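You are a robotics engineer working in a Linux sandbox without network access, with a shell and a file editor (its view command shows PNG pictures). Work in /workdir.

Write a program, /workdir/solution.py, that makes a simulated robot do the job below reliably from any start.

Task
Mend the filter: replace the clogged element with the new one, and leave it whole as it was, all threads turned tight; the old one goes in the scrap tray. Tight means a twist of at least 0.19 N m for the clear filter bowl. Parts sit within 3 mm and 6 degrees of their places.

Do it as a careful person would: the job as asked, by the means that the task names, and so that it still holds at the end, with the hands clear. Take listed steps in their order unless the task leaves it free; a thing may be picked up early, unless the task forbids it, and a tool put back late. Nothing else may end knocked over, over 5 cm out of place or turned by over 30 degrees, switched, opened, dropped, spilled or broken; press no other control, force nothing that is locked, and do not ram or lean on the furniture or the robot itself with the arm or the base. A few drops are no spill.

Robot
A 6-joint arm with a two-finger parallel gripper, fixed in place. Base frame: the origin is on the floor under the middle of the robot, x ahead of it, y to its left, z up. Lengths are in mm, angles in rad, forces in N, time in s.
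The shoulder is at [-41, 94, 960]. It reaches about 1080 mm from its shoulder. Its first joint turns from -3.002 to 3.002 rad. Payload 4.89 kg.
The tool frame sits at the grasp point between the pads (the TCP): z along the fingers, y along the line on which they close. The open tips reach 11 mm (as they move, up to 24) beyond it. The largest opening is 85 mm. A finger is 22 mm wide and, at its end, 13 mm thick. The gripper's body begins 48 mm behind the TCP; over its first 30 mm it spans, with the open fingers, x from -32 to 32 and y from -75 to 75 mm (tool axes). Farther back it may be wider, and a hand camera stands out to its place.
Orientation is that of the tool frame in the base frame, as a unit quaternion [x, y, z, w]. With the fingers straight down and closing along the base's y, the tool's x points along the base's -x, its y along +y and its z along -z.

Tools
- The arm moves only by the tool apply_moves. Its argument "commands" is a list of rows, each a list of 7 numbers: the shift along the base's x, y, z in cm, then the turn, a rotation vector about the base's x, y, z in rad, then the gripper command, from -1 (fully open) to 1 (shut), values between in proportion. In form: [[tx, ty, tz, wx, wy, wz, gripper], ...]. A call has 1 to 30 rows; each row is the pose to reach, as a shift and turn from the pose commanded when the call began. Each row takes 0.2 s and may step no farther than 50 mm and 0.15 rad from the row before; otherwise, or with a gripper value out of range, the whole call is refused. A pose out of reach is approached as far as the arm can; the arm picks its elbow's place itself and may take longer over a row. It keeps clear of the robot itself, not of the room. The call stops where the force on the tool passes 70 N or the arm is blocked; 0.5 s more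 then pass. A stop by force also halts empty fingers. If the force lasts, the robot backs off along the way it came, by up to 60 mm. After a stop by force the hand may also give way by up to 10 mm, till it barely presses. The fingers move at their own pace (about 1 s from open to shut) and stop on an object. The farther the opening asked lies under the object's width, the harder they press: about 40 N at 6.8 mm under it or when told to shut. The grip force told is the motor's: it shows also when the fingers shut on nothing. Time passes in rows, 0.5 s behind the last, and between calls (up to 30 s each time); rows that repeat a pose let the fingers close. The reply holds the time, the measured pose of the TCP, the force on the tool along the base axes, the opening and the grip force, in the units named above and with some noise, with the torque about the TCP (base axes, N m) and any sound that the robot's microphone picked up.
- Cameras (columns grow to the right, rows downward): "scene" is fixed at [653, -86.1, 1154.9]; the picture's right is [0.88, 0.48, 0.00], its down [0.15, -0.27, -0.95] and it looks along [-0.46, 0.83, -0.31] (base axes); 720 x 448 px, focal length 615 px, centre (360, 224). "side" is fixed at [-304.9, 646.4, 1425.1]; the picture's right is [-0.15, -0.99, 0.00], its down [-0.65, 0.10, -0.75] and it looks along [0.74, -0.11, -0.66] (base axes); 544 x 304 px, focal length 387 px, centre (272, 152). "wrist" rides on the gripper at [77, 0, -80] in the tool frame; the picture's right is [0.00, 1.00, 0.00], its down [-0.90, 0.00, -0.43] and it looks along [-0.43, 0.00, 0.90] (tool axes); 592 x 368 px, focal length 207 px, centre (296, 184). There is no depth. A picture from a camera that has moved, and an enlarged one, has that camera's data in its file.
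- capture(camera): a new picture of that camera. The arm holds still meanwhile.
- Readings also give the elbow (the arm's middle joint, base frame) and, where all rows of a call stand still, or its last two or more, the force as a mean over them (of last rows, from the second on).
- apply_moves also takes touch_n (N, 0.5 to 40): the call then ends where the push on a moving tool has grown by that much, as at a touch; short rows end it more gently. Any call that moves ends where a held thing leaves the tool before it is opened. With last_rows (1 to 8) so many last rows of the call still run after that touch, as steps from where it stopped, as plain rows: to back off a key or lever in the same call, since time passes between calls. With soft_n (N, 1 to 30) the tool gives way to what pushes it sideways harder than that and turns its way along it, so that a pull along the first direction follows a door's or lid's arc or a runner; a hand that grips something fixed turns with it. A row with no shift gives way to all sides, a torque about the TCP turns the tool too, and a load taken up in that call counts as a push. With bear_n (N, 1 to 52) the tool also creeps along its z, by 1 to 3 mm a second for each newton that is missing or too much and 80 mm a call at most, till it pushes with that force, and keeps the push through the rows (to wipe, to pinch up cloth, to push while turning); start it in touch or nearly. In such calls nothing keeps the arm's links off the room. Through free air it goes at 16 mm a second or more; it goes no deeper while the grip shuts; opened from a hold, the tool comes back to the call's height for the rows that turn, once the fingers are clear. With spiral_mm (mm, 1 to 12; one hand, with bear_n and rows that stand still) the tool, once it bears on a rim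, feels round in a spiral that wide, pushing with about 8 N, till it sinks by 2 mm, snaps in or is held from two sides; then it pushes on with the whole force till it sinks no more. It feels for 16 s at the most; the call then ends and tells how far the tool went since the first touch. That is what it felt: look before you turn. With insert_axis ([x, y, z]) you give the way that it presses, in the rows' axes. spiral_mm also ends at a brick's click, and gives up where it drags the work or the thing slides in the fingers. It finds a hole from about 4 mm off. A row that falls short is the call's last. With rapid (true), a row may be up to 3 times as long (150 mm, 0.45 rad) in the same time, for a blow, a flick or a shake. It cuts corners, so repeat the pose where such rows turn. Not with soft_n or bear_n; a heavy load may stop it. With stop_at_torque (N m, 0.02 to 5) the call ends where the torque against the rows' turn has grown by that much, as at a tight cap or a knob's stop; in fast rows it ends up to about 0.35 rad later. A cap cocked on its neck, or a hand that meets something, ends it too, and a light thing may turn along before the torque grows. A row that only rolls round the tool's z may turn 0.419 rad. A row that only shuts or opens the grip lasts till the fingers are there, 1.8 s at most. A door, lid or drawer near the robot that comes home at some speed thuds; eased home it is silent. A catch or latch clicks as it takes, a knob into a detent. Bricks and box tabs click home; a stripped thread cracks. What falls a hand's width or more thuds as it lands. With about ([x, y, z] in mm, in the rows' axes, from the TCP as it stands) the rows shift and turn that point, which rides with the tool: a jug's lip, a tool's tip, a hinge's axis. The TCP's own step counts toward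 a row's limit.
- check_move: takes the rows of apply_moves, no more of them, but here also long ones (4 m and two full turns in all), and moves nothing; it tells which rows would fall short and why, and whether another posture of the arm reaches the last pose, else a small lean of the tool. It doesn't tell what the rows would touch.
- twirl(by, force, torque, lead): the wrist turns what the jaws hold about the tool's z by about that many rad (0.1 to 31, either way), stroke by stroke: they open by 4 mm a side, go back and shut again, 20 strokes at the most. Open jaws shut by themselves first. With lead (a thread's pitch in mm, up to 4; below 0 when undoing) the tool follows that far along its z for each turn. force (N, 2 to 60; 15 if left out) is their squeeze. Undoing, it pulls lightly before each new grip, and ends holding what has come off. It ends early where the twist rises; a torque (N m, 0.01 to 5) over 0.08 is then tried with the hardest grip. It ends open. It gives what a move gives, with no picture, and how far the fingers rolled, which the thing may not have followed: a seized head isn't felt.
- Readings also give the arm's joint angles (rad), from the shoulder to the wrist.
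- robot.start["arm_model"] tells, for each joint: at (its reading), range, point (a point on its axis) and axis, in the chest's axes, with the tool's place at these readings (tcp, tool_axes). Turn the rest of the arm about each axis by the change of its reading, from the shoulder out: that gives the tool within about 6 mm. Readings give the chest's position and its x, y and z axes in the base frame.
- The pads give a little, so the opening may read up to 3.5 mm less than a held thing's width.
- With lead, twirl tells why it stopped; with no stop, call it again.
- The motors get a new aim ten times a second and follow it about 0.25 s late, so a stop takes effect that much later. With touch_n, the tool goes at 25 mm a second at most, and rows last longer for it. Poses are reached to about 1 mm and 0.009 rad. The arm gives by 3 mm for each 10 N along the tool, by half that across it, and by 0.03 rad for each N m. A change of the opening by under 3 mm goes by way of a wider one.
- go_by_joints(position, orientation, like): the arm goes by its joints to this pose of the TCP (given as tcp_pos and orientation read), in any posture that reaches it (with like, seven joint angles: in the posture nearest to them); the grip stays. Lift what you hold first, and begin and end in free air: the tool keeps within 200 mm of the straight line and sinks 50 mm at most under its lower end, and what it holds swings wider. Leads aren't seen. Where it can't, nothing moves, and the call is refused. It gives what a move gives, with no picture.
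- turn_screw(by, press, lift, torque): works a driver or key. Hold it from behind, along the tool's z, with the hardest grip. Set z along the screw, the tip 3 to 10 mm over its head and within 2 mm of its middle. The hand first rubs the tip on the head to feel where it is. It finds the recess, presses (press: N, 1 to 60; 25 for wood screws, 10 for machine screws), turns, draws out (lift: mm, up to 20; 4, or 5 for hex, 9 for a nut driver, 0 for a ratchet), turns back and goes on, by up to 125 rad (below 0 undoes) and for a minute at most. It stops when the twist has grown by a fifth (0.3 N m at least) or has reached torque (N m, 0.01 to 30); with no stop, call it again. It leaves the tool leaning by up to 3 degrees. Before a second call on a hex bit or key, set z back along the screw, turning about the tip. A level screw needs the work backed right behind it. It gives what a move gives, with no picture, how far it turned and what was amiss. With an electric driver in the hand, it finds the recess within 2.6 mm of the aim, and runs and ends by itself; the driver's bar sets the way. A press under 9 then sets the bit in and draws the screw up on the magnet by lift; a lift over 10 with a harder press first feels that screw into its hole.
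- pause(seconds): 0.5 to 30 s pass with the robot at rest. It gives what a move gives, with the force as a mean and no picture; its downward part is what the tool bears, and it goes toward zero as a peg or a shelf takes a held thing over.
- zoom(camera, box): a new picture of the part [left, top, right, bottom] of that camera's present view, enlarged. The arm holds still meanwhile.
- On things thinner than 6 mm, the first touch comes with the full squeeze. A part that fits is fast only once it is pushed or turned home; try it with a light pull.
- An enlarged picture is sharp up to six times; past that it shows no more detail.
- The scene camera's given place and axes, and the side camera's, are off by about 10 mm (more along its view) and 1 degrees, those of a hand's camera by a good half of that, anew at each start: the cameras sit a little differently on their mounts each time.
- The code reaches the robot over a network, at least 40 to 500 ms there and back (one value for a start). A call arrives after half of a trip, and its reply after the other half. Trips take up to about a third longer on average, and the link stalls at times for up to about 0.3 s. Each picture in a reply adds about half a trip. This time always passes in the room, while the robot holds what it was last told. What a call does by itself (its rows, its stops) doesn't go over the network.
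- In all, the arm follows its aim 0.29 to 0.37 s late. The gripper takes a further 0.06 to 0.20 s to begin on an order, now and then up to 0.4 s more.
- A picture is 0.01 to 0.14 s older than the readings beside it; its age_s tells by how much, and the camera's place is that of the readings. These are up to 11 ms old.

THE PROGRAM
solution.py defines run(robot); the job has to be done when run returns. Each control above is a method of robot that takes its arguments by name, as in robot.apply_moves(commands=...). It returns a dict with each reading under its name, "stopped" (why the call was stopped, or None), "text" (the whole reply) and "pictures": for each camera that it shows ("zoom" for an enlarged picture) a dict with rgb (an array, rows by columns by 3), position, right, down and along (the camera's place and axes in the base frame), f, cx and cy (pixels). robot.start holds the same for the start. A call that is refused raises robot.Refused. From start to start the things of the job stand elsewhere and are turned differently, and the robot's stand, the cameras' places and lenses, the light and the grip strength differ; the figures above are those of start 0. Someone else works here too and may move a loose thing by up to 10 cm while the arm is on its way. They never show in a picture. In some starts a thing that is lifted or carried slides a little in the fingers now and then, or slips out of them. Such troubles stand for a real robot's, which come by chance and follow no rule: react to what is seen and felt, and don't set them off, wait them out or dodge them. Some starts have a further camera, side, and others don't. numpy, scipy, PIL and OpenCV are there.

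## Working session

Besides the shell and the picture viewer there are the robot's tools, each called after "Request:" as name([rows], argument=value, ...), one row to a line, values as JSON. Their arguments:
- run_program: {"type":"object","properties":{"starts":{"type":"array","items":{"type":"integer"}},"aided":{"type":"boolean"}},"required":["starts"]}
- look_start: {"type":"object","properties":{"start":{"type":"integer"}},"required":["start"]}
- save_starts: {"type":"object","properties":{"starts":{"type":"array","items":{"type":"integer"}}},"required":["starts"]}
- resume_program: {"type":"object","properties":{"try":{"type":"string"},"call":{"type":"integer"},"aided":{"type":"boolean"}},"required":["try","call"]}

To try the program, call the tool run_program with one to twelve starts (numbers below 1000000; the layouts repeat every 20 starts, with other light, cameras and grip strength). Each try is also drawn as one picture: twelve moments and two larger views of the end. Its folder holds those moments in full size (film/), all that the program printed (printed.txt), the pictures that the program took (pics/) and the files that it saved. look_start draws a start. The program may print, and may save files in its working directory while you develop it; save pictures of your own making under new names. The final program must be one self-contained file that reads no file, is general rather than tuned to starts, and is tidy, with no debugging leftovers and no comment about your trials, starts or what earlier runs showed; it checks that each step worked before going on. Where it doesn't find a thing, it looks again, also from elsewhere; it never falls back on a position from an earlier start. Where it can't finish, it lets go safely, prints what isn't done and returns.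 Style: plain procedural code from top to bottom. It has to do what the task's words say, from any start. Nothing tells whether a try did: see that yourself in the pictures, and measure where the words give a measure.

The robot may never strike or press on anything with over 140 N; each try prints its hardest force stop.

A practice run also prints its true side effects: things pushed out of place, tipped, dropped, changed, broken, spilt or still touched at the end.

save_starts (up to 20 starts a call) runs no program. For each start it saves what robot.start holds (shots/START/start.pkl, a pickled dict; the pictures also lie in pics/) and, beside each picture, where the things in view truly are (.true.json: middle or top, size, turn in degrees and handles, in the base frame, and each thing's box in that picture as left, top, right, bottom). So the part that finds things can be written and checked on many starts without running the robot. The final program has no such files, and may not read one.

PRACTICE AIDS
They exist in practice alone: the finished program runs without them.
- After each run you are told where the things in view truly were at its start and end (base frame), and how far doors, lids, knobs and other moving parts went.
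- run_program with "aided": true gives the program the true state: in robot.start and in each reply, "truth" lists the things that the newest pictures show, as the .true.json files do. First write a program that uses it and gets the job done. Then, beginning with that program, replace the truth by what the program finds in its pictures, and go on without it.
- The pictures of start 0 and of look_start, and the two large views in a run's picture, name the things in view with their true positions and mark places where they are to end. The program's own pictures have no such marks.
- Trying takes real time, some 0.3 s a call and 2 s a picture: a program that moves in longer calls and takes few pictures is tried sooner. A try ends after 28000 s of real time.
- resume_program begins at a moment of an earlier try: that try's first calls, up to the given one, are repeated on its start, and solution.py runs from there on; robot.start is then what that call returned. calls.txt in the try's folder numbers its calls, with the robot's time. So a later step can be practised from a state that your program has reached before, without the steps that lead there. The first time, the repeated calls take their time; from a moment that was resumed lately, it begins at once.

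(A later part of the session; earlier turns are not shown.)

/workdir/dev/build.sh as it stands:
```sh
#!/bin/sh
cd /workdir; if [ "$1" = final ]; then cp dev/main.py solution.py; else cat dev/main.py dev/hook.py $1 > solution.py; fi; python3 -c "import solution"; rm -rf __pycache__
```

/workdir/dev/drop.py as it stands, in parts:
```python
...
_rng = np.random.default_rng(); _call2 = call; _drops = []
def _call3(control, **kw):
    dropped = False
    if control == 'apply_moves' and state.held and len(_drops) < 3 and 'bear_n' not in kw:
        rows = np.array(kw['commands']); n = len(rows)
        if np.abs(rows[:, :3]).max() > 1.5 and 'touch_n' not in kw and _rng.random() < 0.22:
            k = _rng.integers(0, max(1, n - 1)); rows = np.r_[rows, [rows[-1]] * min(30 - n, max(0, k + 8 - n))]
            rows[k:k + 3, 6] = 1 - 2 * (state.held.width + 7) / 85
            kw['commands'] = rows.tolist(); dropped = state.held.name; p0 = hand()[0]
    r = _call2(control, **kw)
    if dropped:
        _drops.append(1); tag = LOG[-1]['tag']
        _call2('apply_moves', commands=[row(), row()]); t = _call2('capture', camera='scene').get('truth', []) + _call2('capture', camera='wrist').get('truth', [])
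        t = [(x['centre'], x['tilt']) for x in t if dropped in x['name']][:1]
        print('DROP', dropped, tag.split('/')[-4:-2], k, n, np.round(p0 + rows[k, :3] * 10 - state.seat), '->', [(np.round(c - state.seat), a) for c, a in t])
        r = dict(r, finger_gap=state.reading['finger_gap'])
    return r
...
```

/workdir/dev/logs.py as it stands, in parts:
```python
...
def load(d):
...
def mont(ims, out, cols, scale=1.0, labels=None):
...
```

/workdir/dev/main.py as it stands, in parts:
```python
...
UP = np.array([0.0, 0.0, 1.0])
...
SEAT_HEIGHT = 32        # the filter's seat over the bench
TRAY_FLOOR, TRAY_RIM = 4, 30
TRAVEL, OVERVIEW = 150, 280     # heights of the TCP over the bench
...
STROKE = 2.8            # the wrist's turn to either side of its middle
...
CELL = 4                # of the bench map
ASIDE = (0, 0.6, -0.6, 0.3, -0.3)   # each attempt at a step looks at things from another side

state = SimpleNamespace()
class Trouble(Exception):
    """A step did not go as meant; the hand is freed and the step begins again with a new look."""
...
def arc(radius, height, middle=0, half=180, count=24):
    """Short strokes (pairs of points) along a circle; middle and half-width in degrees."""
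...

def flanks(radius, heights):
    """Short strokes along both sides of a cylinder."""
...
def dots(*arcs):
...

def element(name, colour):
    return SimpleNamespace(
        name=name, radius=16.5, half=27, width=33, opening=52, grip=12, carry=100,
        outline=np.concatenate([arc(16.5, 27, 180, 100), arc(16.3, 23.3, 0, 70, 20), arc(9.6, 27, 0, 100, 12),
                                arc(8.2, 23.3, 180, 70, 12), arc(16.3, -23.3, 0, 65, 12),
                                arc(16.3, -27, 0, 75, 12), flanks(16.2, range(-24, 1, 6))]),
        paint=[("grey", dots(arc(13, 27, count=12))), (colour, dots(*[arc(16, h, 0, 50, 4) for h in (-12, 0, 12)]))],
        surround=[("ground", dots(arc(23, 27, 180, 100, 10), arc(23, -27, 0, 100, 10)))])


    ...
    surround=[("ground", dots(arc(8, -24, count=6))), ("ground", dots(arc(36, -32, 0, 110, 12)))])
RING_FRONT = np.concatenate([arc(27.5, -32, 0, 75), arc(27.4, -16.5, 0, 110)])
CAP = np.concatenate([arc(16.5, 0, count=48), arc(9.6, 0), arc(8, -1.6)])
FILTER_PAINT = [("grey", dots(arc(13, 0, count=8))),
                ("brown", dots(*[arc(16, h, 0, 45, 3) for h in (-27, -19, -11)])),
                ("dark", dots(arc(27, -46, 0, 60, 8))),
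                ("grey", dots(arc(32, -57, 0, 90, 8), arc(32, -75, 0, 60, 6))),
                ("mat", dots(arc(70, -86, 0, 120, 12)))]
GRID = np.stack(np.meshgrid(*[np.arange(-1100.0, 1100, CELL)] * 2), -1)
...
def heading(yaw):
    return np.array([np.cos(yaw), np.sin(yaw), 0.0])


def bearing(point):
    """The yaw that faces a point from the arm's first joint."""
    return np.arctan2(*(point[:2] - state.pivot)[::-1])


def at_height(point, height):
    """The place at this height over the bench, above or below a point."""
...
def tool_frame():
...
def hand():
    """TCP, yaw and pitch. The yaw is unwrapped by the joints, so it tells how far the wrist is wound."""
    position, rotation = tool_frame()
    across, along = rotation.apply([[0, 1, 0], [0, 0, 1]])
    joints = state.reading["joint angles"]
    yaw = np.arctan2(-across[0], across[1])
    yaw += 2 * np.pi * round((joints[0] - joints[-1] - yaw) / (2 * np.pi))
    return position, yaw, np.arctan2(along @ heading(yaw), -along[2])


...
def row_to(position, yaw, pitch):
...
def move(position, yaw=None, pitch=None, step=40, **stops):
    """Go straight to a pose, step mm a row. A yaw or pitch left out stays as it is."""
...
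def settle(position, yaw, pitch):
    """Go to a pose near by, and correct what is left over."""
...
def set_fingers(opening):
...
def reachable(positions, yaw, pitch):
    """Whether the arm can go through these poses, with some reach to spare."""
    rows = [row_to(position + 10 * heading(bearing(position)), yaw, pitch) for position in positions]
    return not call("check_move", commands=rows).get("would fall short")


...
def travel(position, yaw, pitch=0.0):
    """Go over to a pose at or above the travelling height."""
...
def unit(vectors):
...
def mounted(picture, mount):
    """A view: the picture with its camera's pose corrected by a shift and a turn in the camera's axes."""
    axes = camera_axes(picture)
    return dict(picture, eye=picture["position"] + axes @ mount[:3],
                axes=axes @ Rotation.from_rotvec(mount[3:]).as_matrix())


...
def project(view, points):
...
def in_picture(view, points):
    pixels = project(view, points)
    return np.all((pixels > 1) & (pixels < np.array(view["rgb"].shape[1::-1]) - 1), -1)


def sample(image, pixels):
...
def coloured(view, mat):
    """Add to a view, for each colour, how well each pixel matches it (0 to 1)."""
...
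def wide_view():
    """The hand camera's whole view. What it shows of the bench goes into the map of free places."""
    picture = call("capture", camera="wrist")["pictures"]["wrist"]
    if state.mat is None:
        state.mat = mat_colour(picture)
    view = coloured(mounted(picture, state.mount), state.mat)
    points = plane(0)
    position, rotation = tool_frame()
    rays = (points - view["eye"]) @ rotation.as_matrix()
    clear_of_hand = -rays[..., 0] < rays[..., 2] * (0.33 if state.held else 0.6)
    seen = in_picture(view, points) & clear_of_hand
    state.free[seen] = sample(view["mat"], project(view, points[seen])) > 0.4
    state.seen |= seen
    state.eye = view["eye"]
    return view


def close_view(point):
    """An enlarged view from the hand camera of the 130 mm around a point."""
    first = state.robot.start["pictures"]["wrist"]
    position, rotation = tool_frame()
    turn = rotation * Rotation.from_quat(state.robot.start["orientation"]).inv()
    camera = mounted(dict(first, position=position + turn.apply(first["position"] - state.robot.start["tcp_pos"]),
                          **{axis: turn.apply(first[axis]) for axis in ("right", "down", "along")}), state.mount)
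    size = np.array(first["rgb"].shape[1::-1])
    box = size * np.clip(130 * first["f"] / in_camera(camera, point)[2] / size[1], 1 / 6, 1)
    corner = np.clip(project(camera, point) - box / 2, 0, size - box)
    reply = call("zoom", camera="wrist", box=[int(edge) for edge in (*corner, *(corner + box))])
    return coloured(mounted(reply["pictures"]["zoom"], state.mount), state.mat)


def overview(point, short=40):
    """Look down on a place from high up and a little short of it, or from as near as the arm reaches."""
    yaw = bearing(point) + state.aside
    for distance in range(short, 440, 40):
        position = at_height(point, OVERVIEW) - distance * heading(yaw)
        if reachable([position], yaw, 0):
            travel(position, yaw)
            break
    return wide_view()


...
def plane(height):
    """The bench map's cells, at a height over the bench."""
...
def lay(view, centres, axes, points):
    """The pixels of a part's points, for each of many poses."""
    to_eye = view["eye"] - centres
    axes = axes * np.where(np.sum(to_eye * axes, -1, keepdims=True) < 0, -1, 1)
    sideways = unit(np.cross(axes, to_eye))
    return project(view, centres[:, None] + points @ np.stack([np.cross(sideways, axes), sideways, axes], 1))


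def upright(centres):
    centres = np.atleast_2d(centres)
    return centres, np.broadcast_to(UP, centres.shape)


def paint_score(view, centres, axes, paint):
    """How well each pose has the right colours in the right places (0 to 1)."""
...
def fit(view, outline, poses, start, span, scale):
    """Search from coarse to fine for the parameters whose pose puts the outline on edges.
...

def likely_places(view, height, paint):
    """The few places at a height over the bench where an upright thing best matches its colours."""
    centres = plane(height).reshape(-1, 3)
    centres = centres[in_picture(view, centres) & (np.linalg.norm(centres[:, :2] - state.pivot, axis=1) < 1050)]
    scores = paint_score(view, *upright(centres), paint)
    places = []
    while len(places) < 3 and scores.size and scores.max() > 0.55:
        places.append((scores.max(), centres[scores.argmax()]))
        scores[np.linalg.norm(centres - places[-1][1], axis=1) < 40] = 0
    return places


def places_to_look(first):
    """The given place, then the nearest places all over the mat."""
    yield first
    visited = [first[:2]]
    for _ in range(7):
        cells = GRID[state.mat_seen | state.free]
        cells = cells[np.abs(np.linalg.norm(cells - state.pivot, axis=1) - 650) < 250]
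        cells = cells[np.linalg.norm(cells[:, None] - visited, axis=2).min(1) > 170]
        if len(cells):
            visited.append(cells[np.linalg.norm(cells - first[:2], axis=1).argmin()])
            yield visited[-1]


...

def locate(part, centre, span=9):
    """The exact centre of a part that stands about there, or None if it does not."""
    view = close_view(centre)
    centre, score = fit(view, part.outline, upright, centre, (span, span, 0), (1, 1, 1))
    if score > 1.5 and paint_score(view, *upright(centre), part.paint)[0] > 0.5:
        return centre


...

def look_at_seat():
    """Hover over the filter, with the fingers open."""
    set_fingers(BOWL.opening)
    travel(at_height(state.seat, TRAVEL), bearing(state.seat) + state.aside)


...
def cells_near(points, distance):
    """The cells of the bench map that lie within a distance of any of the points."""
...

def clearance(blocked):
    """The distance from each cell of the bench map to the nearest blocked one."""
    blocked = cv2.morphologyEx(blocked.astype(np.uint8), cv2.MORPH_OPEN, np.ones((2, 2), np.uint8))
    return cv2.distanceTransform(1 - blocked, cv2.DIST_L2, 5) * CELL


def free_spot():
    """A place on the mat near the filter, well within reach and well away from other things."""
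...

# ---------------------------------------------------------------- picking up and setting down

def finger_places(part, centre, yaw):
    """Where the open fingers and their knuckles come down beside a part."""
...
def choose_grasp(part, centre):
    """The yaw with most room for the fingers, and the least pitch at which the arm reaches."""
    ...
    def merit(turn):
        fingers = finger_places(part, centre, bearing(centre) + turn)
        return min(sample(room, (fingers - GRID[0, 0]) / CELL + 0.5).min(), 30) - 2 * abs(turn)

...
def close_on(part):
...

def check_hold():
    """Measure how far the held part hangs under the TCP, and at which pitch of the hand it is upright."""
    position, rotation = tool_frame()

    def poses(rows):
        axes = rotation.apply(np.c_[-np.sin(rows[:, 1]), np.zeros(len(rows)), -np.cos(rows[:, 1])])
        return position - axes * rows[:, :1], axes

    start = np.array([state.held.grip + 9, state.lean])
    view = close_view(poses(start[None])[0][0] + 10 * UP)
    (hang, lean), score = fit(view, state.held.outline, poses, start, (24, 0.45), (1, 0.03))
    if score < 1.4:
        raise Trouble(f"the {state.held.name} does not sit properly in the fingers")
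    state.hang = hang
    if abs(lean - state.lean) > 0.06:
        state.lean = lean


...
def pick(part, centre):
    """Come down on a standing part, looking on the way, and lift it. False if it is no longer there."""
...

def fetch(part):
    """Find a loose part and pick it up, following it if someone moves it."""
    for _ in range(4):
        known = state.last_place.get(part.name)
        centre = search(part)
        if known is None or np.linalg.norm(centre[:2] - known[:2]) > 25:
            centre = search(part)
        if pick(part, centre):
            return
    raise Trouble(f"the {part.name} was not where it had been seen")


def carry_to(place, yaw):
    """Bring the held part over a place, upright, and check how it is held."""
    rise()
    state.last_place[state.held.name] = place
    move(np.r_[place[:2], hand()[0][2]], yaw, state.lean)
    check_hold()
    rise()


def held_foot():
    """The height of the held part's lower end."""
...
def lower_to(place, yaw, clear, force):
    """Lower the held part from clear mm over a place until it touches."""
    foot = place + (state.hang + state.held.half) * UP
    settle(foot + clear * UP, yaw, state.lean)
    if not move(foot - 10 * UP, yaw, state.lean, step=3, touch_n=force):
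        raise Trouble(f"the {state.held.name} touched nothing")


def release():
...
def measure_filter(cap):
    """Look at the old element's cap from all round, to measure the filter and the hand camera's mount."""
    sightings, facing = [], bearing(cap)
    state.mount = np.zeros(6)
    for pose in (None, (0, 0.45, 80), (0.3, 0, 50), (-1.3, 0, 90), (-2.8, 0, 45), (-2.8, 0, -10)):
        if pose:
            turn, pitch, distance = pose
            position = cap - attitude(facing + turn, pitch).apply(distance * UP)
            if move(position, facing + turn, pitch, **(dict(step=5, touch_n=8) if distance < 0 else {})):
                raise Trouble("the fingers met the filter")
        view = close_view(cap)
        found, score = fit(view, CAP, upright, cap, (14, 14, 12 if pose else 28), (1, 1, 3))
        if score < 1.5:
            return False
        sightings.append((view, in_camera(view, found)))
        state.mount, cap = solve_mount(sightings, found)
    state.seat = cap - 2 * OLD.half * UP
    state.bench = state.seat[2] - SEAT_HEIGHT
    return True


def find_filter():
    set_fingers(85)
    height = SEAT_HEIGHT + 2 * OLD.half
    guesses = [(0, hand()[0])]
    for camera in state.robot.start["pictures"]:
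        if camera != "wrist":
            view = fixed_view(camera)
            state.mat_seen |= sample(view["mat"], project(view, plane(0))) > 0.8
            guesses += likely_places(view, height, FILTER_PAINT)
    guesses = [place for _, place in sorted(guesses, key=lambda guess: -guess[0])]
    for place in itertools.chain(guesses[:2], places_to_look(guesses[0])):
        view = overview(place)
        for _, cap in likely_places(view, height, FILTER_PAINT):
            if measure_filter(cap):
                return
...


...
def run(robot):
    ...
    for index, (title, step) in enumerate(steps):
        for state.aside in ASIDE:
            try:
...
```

```bash
cd /workdir && python3 - <<'E'
s=open('dev/main.py').read()
def rep(a,b,n=1):
    global s
    assert s.count(a)==n,(s.count(a),a)
    s=s.replace(a,b)
def between(a,b,new):
    global s
    i=s.index(a); j=s.index(b,i); s=s[:i]+new+s[j:]
between("def element(name, colour):","RING_FRONT =",'''def stance(height, outline, paint, surround, turns=(0,)):
    """How a thing looks in one way of resting. One that lies has several turns: the headings to try."""
    return SimpleNamespace(height=height, outline=np.concatenate(outline), paint=paint, turns=turns,
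                           surround=[("ground", points) for points in surround], lies=len(turns) > 1)


def element(name, colour):
    body = (colour, dots(*[arc(16, h, 0, 50, 4) for h in (-12, 0, 12)]))
    standing = stance(27, [arc(16.5, 27, 180, 100), arc(16.3, 23.3, 0, 70, 20), arc(9.6, 27, 0, 100, 12),
                           arc(8.2, 23.3, 180, 70, 12), arc(16.3, -23.3, 0, 65, 12), arc(16.3, -27, 0, 75, 12),
                           flanks(16.2, range(-24, 1, 6))],
                      [("grey", dots(arc(13, 27, count=12))), body],
                      [dots(arc(23, 27, 180, 100, 10), arc(23, -27, 0, 100, 10))])
    lying = stance(16.5, [arc(16.4, h, 0, 70, 10) for h in (-27, -23.3, 23.3, 27)] + [flanks(16.2, range(-24, 25, 4))],
                   [body, (colour, dots(flanks(11, (-18, 18))))],
                   [dots(flanks(23, (-20, 0, 20))), dots(flanks(8, (-40, 40)))], np.radians(range(-90, 90, 15)))
    return SimpleNamespace(name=name, radius=16.5, half=27, width=33, opening=52, grip=12, carry=100,
                           standing=standing, fallen=[lying])


def ring(middle):
    """An upright bowl is known by its dark ring, whose middle is this far over the bowl's centre."""
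    low, high = middle - 7.75, middle + 7.75
    return stance(32, [arc(27.5, low, 0, 75), arc(27.4, high, count=36), arc(22.4, high, 180, 105),
                       arc(22.5, low + 0.3, 180, 65)],
                  [("dark", dots(arc(27, middle, 0, 70, 10))), ("dark", dots(arc(23, middle + 2, 180, 70, 10)))],
                  [dots(arc(8, middle, count=6)), dots(arc(36, low, 0, 110, 12))])


OLD = element("clogged element", "brown")
NEW = element("new element", "grey")
LYING_BOWL = stance(26.5, [arc(27.5, -32, 0, 70, 14), arc(27.5, -16.5, 0, 70, 14), flanks(27.5, (-29, -24, -19)),
                           flanks(25.3, range(-10, 30, 4)), arc(25, 31.5, 0, 70, 10)],
                    [("dark", dots(arc(27.5, -24, side, 35, 5))) for side in (-40, 40)],
                    [dots(flanks(35, (-24, 0, 24))), dots(flanks(12, (-55, 12, 40)))], np.radians(range(-180, 180, 15)))
BOWL = SimpleNamespace(name="bowl", radius=28, half=32, width=51, opening=72, grip=9, carry=122,
                       standing=ring(-24.25), fallen=[ring(24.25), LYING_BOWL])
''')
between("FILTER_PAINT =","GRID =",'''FILTER = stance(SEAT_HEIGHT + 2 * OLD.half, [arc(16.5, 0, count=48), arc(9.6, 0), arc(8, -1.6)],
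                [("grey", dots(arc(13, 0, count=8))),
                 ("brown", dots(*[arc(16, h, 0, 45, 3) for h in (-27, -19, -11)])),
                 ("dark", dots(arc(27, -46, 0, 60, 8))),
                 ("grey", dots(arc(32, -57, 0, 90, 8), arc(32, -75, 0, 60, 6))),
                 ("mat", dots(arc(70, -86, 0, 120, 12)))], [])     # about the middle of its element's cap
''')
rep("CAP = np.concatenate([arc(16.5, 0, count=48), arc(9.6, 0), arc(8, -1.6)])\n","")
rep("fit(view, CAP, upright","fit(view, FILTER.outline, upright")
rep('''ASIDE = (0, 0.6, -0.6, 0.3, -0.3)   # each attempt at a step looks at things from another side
''','''SLANT = 0.45            # the pitch at which a fallen part is gripped
ASIDE = (0, 0.6, -0.6, 0.3, -0.3, 0)    # each attempt at a step looks at things from another side
''')
s=s.replace("state.aside in ASIDE","state.attempt in range(len(ASIDE))").replace("state.aside","ASIDE[state.attempt]")
rep('''    return np.array([np.cos(yaw), np.sin(yaw), 0.0])''','''    return np.stack([np.cos(yaw), np.sin(yaw), np.zeros_like(yaw)], -1)''')
rep('''    return np.arctan2(*(point[:2] - state.pivot)[::-1])''','''    return np.arctan2(point[..., 1] - state.pivot[1], point[..., 0] - state.pivot[0])''')
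rep('''    rows = [row_to(position + 10 * heading(bearing(position)), yaw, pitch) for position in positions]
''','''    rows = [row_to(hand()[0], (hand()[1] + yaw) / 2, 0)]
    rows += [row_to(position + 10 * heading(bearing(position)), yaw, pitch) for position in positions]
''')
rep('''    axes = axes * np.where(np.sum(to_eye * axes, -1, keepdims=True) < 0, -1, 1)
    sideways = unit(np.cross(axes, to_eye))
''','''    sideways = unit(np.cross(axes, view["eye"] - centres))
''')
rep('''    to_eye = view["eye"] - centres
''','')
rep('''def upright(centres):
    centres = np.atleast_2d(centres)
    return centres, np.broadcast_to(UP, centres.shape)
''','''def upright(places):
    centres = np.atleast_2d(places)[:, :3]
    return centres, np.broadcast_to(UP, centres.shape)


def on_its_side(places):
    """A lying part's place is its centre and, fourth, the heading from its top to its foot."""
    places = np.atleast_2d(places)
    return places[:, :3], -heading(places[:, 3])
''')
between("def likely_places","def places_to_look",'''def likely_places(view, looks):
    """The few places where a thing resting in one way best matches its colours, each with its score."""
    centres = plane(looks.height).reshape(-1, 3)
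    centres = centres[in_picture(view, centres) & (np.linalg.norm(centres[:, :2] - state.pivot, axis=1) < 1050)]
    poses = on_its_side if looks.lies else upright
    scores = np.array([paint_score(view, *poses(np.c_[centres, bearing(centres) + turn]), looks.paint + looks.surround)
                       for turn in looks.turns])
    places = []
    while len(places) < 3 and scores.size and scores.max() > 0.55:
        turn, cell = np.unravel_index(scores.argmax(), scores.shape)
        centre = centres[cell]
        places.append((scores.max(), np.r_[centre, bearing(centre) + looks.turns[turn]] if looks.lies else centre))
        scores[:, np.linalg.norm(centres - centre, axis=1) < 35] = 0
    return places


''')
between("def locate(part","def look_at_seat",'''def match(looks, place, span):
    """Take a close look at a place. Returns how well a thing resting in that way fits, and exactly where."""
    view = close_view(place[:3])
    poses = on_its_side if looks.lies else upright
    place, score = fit(view, looks.outline, poses, place, (span, span, 0, 0.3)[:len(place)], (1, 1, 1, 0.04)[:len(place)])
    return score * (paint_score(view, *poses(place), looks.paint)[0] > 0.5), place


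def locate(part, centre, span=9):
    """The exact centre of a part that stands about there, or None if it does not."""
    score, centre = match(part.standing, centre, span)
    if score > 1.5:
        return centre


def in_tray(point):
    return "tray" in state.last_place and np.linalg.norm(point[:2] - state.last_place["tray"]) < 58


def search(part):
    """Look for a loose part, first where it was last known to be. Returns how it rests, and its place."""
    for place in places_to_look(state.last_place.get(part.name, state.seat)):
        view = overview(place)
        finds = []
        for looks in [part.standing] + (part.fallen if state.attempt else []):
            for _, guess in likely_places(view, looks):
                guess[2] += TRAY_FLOOR * in_tray(guess)
                finds.append((*match(looks, guess, 12), looks))
        score, place, looks = max(finds, key=lambda find: find[0], default=(0, None, None))
        if score > 1.5:
            state.last_place[part.name] = place[:3]
            return looks, place
    raise Trouble(f"the {part.name} is not to be found")


''')
rep("fit(view, state.held.outline, poses","fit(view, state.held.standing.outline, poses")
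between("def fetch(part)","def carry_to",'''def turn_over(part, looks, place):
    """Grip a fallen part, give it a quarter turn toward upright and put it down on a free place."""
    if looks.lies:
        yaw = np.clip(place[3], bearing(place) - STROKE, bearing(place) + STROKE)
        grip = place[:3] + (28 - looks.height) * UP - part.grip * heading(yaw)
    else:
        yaw, grip = choose_grasp(part, place)[0], place + 20 * UP
    spot, spot_yaw = place_for_leaning_hand()
    set_fingers(part.opening)
    travel(at_height(grip, TRAVEL), yaw, SLANT)
    if move(grip, yaw, SLANT, step=5, touch_n=8):
        state.bumped |= cells_near(finger_places(part, grip, yaw), 10)
        raise Trouble(f"the fingers met something near the {part.name}")
    close_on(part)
    state.held, state.hang, state.lean = part, part.grip, SLANT
    travel(at_height(spot, TRAVEL), spot_yaw, SLANT - np.pi / 2)
    state.last_place[part.name] = spot
    if not move(at_height(spot, 22), step=4, touch_n=4):
        raise Trouble(f"the {part.name} touched nothing")
    release()


def fetch(part):
    """Find a loose part and pick it up: follow it if someone moves it, and right it if it has fallen over."""
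    for _ in range(5):
        known = state.last_place.get(part.name)
        looks, place = search(part)
        if known is None or np.linalg.norm(place[:2] - known[:2]) > 25:
            looks, place = search(part)
        if looks is not part.standing:
            turn_over(part, looks, place)
        elif pick(part, place):
            return
    raise Trouble(f"the {part.name} was not where it had been seen")


''')
rep('''# ---------------------------------------------------------------- picking up and setting down
''','''def place_for_leaning_hand():
    """A free spot, and a yaw at which the hand can lie low beside it with the most room."""
    spot, room = free_spot(), clearance(~state.free)

    def room_for_hand(yaw):
        return map_value(room, spot + np.outer([60, 120, 180, 240], heading(yaw)[:2])).clip(0, 80).sum()

    yaws = bearing(spot) + np.outer([1, -1], [1.6, 2.0, 1.2, 2.4]).T.ravel()
    for yaw in sorted(yaws, key=room_for_hand, reverse=True):
        if reachable([at_height(spot, height) for height in (TRAVEL, 25)], yaw, SLANT - np.pi / 2):
            return spot, yaw
    raise Trouble("there is no room to turn a part over")


# ---------------------------------------------------------------- picking up and setting down
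''')
rep("min(sample(room, (fingers - GRID[0, 0]) / CELL + 0.5).min(), 30)","min(map_value(room, fingers).min(), 30)")
rep('''def clearance(blocked):''','''def map_value(values, points):
    return sample(values, (points - GRID[0, 0]) / CELL + 0.5)


def clearance(blocked):''')
rep('''    settle(foot + clear * UP, yaw, state.lean)
    if not move(foot - 10 * UP, yaw, state.lean, step=3, touch_n=force):
''','''    if move(foot + clear * UP, yaw, state.lean, step=5, touch_n=force):
        return
    settle(foot + clear * UP, yaw, state.lean)
    if not move(foot - 10 * UP, yaw, state.lean, step=3, touch_n=force):
''')
rep('''    """Lower the held part from clear mm over a place until it touches."""''','''    """Lower the held part until it touches, taking fresh aim clear mm over the place."""''')
rep('''    check_hold()
    if held_foot() > state.seat[2] + 16:
''','''    if held_foot() > state.seat[2] + 40:
''')
rep('''    height = SEAT_HEIGHT + 2 * OLD.half
''','')
s=s.replace("likely_places(view, height, FILTER_PAINT)","likely_places(view, FILTER)")
open('dev/main.py','w').write(s)
E
dev/build.sh
cat > dev/t9.py <<'E'
import sys,time; sys.path.insert(0,'dev')
from logs import *
import main as m
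np.set_printoptions(precision=1, suppress=True, linewidth=220)
names={'bowl':(m.BOWL,'clear filter bowl'),'old':(m.OLD,'clogged element'),'new':(m.NEW,'new element')}
for d in sorted(glob.glob(sys.argv[1])):
    L=load(d); F=L[0]['final']; vars(m.state).update(F)
    seq=[i for i,e in enumerate(L) if i and e['tag'].endswith('topple/close_view') and L[i-1]['tag'].endswith('wide_view')]
    for i in seq:
        key={'take_bowl_off':'bowl','scrap_old_element':'old','fit_new_element':'new'}[L[i]['tag'].split('/')[0]]
        part,nm=names[key]
        wv=m.coloured(m.mounted(L[i-1]['pics']['wrist'],F['mount']),F['mat']); cv=m.coloured(m.mounted(L[i]['pics']['zoom'],F['mount']),F['mat'])
        m.close_view=lambda p: cv
        t=[t for t in L[i]['truth'] if t['name']==nm][0]; c=np.array(t['centre']); out=[]; t0=time.time()
        for k,looks in enumerate([part.standing]+part.fallen):
            for sc,g in m.likely_places(wv,looks):
                if np.linalg.norm(g[:2]-c[:2])<70:
                    s,p=m.match(looks,g,12); out.append('[%d p%.2f e%.2f %s]'%(k,sc,s,np.r_[p[:2]-c[:2],p[3:]]))
                else: out.append('(%d %.2f)'%(k,sc))
        print(d[-2:],key,t['tilt'],' '.join(out),'%.0fs'%(time.time()-t0))
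E
python3 dev/t9.py 'runs/016_start[1-4]'
```

```text
t1 bowl 139 [0 p0.92 e1.30 [ 3.9 35.5]] (0 0.69) (0 0.65) [1 p0.83 e1.25 [-11.9  11.8]] (1 0.70) (1 0.63) [2 p0.96 e1.40 [1.9 7.8 1.9]] [2 p0.95 e1.18 [-15.3  52.9  -1.2]] (2 0.89) 4s
t1 bowl 139 [0 p0.74 e0.91 [-21.1  25.9]] (0 0.63) (0 0.60) (1 0.69) (1 0.63) (1 0.61) [2 p0.98 e1.39 [-26.6  45.9  -1. ]] [2 p0.97 e1.47 [0.2 5.1 2.1]] (2 0.91) 4s
t1 bowl 139 [0 p0.78 e0.00 [ 6.  13.7]] (0 0.66) (0 0.62) [1 p0.87 e1.96 [-11.3  10.6]] (1 0.61) (1 0.60) (2 0.90) (2 0.89) (2 0.87) 5s
t1 old 90 [0 p0.57 e0.00 [ 10.8 -12.2]] [1 p0.94 e3.17 [-0.4 -0.1 -0. ]] (1 0.66) 2s
t1 old 90 [0 p0.57 e0.00 [10.4  3.4]] [1 p0.92 e3.19 [-0.2 -0.3 -0. ]] (1 0.57) 2s
t1 old 90 [0 p0.62 e0.39 [16.9  0. ]] [1 p0.89 e3.22 [-0.4  0.5  0. ]] 3s
t1 new 90 [0 p0.83 e0.56 [-15.7  -7.7]] (0 0.81) (0 0.78) [1 p0.96 e4.04 [-1.   0.6 -0.3]] (1 0.82) (1 0.81) 2s
t1 new 90 [0 p0.85 e0.57 [  7.6 -11.9]] (0 0.78) (0 0.78) [1 p0.97 e4.01 [-0.8  0.8 -0.3]] (1 0.93) (1 0.79) 2s
t1 new 90 [0 p0.87 e1.02 [-3.3  1.4]] (0 0.76) (0 0.75) [1 p0.93 e3.80 [-0.9  0.9 -0.3]] (1 0.80) (1 0.77) 3s
t2 bowl 180 [0 p0.78 e0.00 [15.8 16.2]] (0 0.68) (0 0.63) [1 p0.85 e3.43 [ 0.7 -0.4]] (1 0.68) (1 0.63) (2 0.89) (2 0.89) (2 0.88) 4s
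t2 bowl 180 [0 p0.77 e0.00 [ 1.8 21.8]] (0 0.72) (0 0.63) [1 p0.84 e3.42 [ 0.7 -0.9]] (1 0.70) (1 0.62) (2 0.92) (2 0.89) (2 0.89) 5s
t2 bowl 180 (0 0.65) (0 0.61) (0 0.57) [1 p0.73 e3.34 [ 0.6 -0.3]] (1 0.65) (1 0.59) (2 0.90) (2 0.89) (2 0.87) 5s
t2 old 90 [0 p0.58 e0.00 [-8.3  0.7]] [1 p0.93 e3.13 [ 0.8 -0.9  2.5]] (1 0.63) 2s
t2 old 90 [0 p0.55 e0.00 [-10.1   6.9]] [1 p0.90 e3.12 [ 0.8 -1.1  2.5]] (1 0.64) 3s
t2 old 90 [0 p0.62 e0.00 [12.3 -7. ]] [1 p0.88 e3.26 [ 1.2 -1.3  2.5]] 3s
t2 new 90 [0 p0.83 e0.65 [  2.3 -12.5]] (0 0.79) (0 0.79) [1 p0.98 e3.95 [ 0.4 -0.5 -0.5]] (1 0.85) (1 0.79) 2s
t2 new 90 [0 p0.85 e0.72 [  6.2 -11.6]] (0 0.79) (0 0.79) [1 p0.98 e3.87 [ 0.4 -0.6 -0.5]] (1 0.78) (1 0.77) 3s
t2 new 90 [0 p0.89 e0.73 [-1.8 -2.6]] (0 0.78) (0 0.78) [1 p0.96 e3.86 [ 0.5 -0.6 -0.5]] (1 0.77) (1 0.77) 3s
t3 bowl 93 (0 0.71) (0 0.70) (0 0.68) (1 0.70) [1 p0.69 e0.00 [23.3 18.6]] (1 0.67) [2 p0.97 e1.68 [-1.1  1.4 -1.2]] [2 p0.96 e1.37 [ 14.7 -44.4   1.9]] (2 0.90) 4s
t3 bowl 93 (0 0.75) (0 0.68) (0 0.66) (1 0.72) (1 0.67) (1 0.64) [2 p0.97 e1.76 [-0.9  1.7 -1.2]] [2 p0.97 e1.43 [ 14.6 -44.2   1.9]] (2 0.90) 4s
t3 bowl 93 (0 0.74) (0 0.67) (0 0.67) (1 0.72) (1 0.67) (1 0.67) [2 p0.93 e1.58 [-1.1  0.5 -1.3]] [2 p0.91 e1.27 [ 13.6 -45.9   1.9]] (2 0.90) 5s
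t3 old 90 [0 p0.59 e0.00 [  3.6 -14.6]] [1 p0.92 e3.07 [-0.2 -0.4 -0.2]] (1 0.64) 2s
t3 old 90 [0 p0.56 e0.00 [-8.1 -8.1]] [1 p0.95 e3.03 [-0.1  0.1 -0.2]] (1 0.68) (1 0.64) 3s
t3 old 90 [0 p0.68 e0.51 [10.4 -2.8]] (0 0.56) [1 p0.91 e3.27 [-0.6 -0.4 -0.2]] 3s
t3 new 90 [0 p0.83 e0.58 [ -2.7 -13.7]] (0 0.81) (0 0.79) [1 p0.96 e4.11 [-0.5 -0.9 -0.8]] (1 0.92) (1 0.79) 2s
t3 new 90 [0 p0.85 e0.70 [  0.9 -13.9]] (0 0.81) (0 0.80) [1 p0.97 e3.80 [-0.2 -0.9 -0.8]] (1 0.89) (1 0.79) 2s
t3 new 90 [0 p0.85 e0.80 [-2.9  0.7]] (0 0.77) (0 0.77) [1 p0.91 e3.96 [-0.8 -0.9 -0.8]] (1 0.86) (1 0.79) 3s
t4 bowl 180 [0 p0.80 e1.79 [10.3 19.6]] (0 0.67) (0 0.61) [1 p0.88 e3.45 [-0.6 -0.1]] (1 0.68) (1 0.61) (2 0.89) (2 0.89) (2 0.88) 3s
t4 bowl 180 [0 p0.84 e1.71 [-4.1 22. ]] (0 0.62) (0 0.61) [1 p0.88 e3.43 [ 0.2 -0.5]] (1 0.70) (1 0.69) (2 0.89) (2 0.89) (2 0.89) 4s
t4 bowl 180 [0 p0.77 e1.77 [21.6 -2.1]] (0 0.63) (0 0.59) [1 p0.86 e3.44 [-0.8  0.5]] (1 0.65) (1 0.65) (2 0.89) (2 0.89) (2 0.89) 4s
t4 old 90 [1 p0.93 e3.30 [0.6 0.  2.5]] (1 0.65) 2s
t4 old 90 [0 p0.56 e0.00 [-1.4 -4.6]] [1 p0.91 e3.16 [ 1.1 -0.   2.5]] (1 0.66) (1 0.59) 2s
t4 old 90 [0 p0.57 e0.00 [10.2 -6.9]] [1 p0.92 e3.21 [0.6 0.4 2.5]] 3s
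t4 new 90 [0 p0.81 e0.56 [ -5.6 -10.3]] (0 0.78) (0 0.78) [1 p0.97 e3.90 [0.8 0.2 0. ]] (1 0.80) (1 0.80) 1s
t4 new 90 (0 0.84) [0 p0.83 e0.61 [13.1 -9. ]] (0 0.80) [1 p0.98 e3.81 [1.2 0.3 0.1]] (1 0.79) (1 0.79) 2s
t4 new 90 [0 p0.92 e1.04 [-1.4  0.5]] (0 0.78) (0 0.77) [1 p0.97 e3.54 [0.8 0.6 0.1]] (1 0.79) (1 0.76) 2s
```

```bash
cd /workdir && python3 - <<'E'
s=open('dev/main.py').read()
def rep(a,b,n=1):
    global s
    assert s.count(a)==n,(s.count(a),a)
    s=s.replace(a,b)
rep("[arc(27.5, -32, 0, 70, 14), arc(27.5, -16.5, 0, 70, 14), flanks(27.5, (-29, -24, -19)),","[arc(27.5, -32, 0, 70), arc(27.5, -16.5, 0, 70), flanks(27.5, range(-30, -17, 2)),")
open('dev/main.py','w').write(s)
E
cat > dev/t10.py <<'E'
import sys,time; sys.path.insert(0,'dev')
from logs import *
import main as m
ims=[]
for d,tag in (('016_start3','take_bowl_off/topple/overview/wide_view'),('016_start2','take_bowl_off/topple/overview/wide_view'),('017_start8','search/overview/wide_view')):
    L=load('runs/'+d); F=L[0]['final']; vars(m.state).update(F)
    idx=[i for i,e in enumerate(L) if i and e['tag'].endswith(tag)]
    for i in (idx[1:3] if d<'017' else idx[4:9]):
        wv=m.coloured(m.mounted(L[i]['pics']['wrist'],F['mount']),F['mat']); im=wv['rgb'].copy()
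        for k,looks in enumerate([m.BOWL.standing]+m.BOWL.fallen):
            for sc,g in m.likely_places(wv,looks):
                p=m.project(wv,g[:3]).astype(int); col=[(255,0,0),(0,0,255),(255,255,0)][k]
                cv2.circle(im,tuple(int(x) for x in p),4,col,1); cv2.putText(im,'%.2f'%sc,(int(p[0])+4,int(p[1])+10*k-10),0,0.35,col)
        ims.append(im)
mont(ims,'/tmp/a.png',3,1.0)
E
python3 dev/t10.py
```

```text
(no output)
```

View /tmp/a.png

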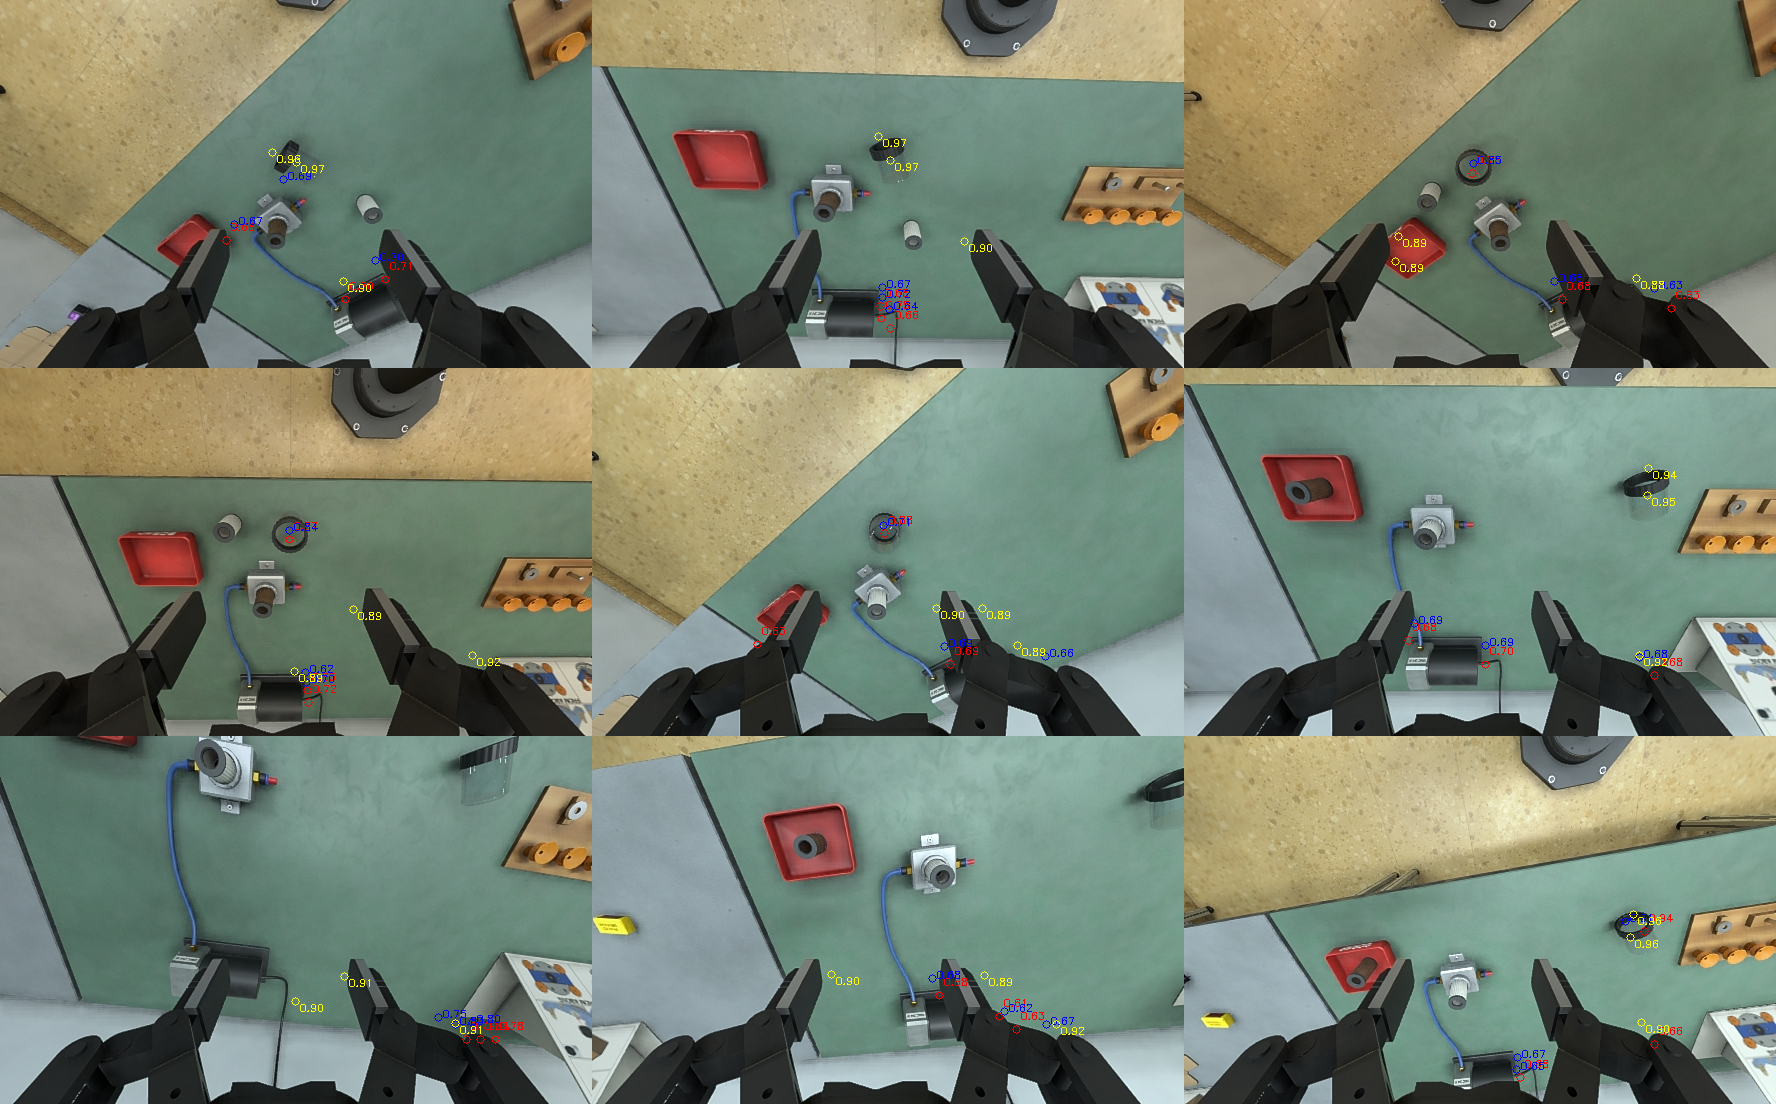

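```bash
cd /workdir && python3 - <<'E'
s=open('dev/main.py').read()
def rep(a,b,n=1):
    global s
    assert s.count(a)==n,(s.count(a),a)
    s=s.replace(a,b)
rep('''    return dict(picture, eye=picture["position"] + axes @ mount[:3],
''','''    return dict(picture, eye=picture["position"] + axes @ mount[:3], size=np.array(picture["rgb"].shape[1::-1]),
''')
rep('''(pixels < np.array(view["rgb"].shape[1::-1]) - 1), -1)''','''(pixels < view["size"] - 1), -1)''')
rep('''    position, rotation = tool_frame()
    rays = (points - view["eye"]) @ rotation.as_matrix()
    clear_of_hand = -rays[..., 0] < rays[..., 2] * (0.33 if state.held else 0.6)
    seen = in_picture(view, points) & clear_of_hand
''','''    seen = in_picture(view, points)
''')
rep('''    view = coloured(mounted(picture, state.mount), state.mat)
    points = plane(0)
''','''    view = coloured(mounted(picture, state.mount), state.mat)
    view["size"][1] = view["cy"] + view["f"] * (-0.13 if state.held else 0.11)     # the hand fills the rows below
    points = plane(0)
''')
rep('''    size = np.array(first["rgb"].shape[1::-1])
''','''    size = camera["size"]
''')
open('dev/main.py','w').write(s)
E
python3 - <<'E'
s=open('/workdir/dev/drop.py').read()
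s=s.replace("rows = np.r_[rows, [rows[-1]] * min(30 - n, max(0, k + 8 - n))]","rows = rows[:k + 4]; rows = np.array(list(rows) + [rows[-1]] * (k + 8 - len(rows)))")
s=s.replace("'touch_n' not in kw and _rng.random() < 0.22","n <= 20 and _rng.random() < (0.45 if np.abs(rows[:, :2]).max() > 3 else 0.03)").replace("len(_drops) < 3","len(_drops) < 2")
open('/workdir/dev/drop.py','w').write(s)
E
dev/build.sh dev/drop.py; python3 dev/t9.py 'runs/016_start3' | head -3;  python3 dev/t9.py 'runs/016_start1' | head -3
```

```text
t3 bowl 93 (0 0.71) (0 0.70) (0 0.68) (1 0.70) [1 p0.69 e0.00 [23.3 18.6]] (1 0.67) [2 p0.97 e2.01 [-1.2  1.4 -1.2]] [2 p0.96 e1.82 [ 14.8 -44.5   1.9]] (2 0.90) 5s
t3 bowl 93 (0 0.75) (0 0.68) (0 0.66) (1 0.72) (1 0.67) (1 0.64) [2 p0.97 e2.08 [-0.9  1.8 -1.2]] [2 p0.97 e1.85 [ 14.6 -44.2   1.9]] (2 0.90) 5s
t3 bowl 93 (0 0.74) (0 0.67) (0 0.67) (1 0.72) (1 0.67) (1 0.67) [2 p0.93 e1.90 [-1.2  0.5 -1.2]] [2 p0.91 e1.67 [ 14.2 -45.6   1.9]] (2 0.90) 5s
t1 bowl 139 [0 p0.92 e1.30 [ 3.9 35.5]] (0 0.69) (0 0.65) [1 p0.83 e1.25 [-11.9  11.8]] (1 0.70) (1 0.63) [2 p0.96 e1.58 [1.7 7.8 1.9]] [2 p0.95 e1.42 [-15.4  52.9  -1.2]] (2 0.89) 4s
t1 bowl 139 [0 p0.74 e0.91 [-21.1  25.9]] (0 0.63) (0 0.60) (1 0.69) (1 0.63) (1 0.61) [2 p0.98 e1.69 [-26.6  45.9  -1. ]] [2 p0.97 e1.77 [1.1 6.4 2.2]] (2 0.91) 4s
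t1 bowl 139 [0 p0.78 e0.00 [ 6.  13.7]] (0 0.66) (0 0.62) [1 p0.87 e1.96 [-11.3  10.6]] (1 0.61) (1 0.60) (2 0.90) (2 0.89) (2 0.87) 5s
```

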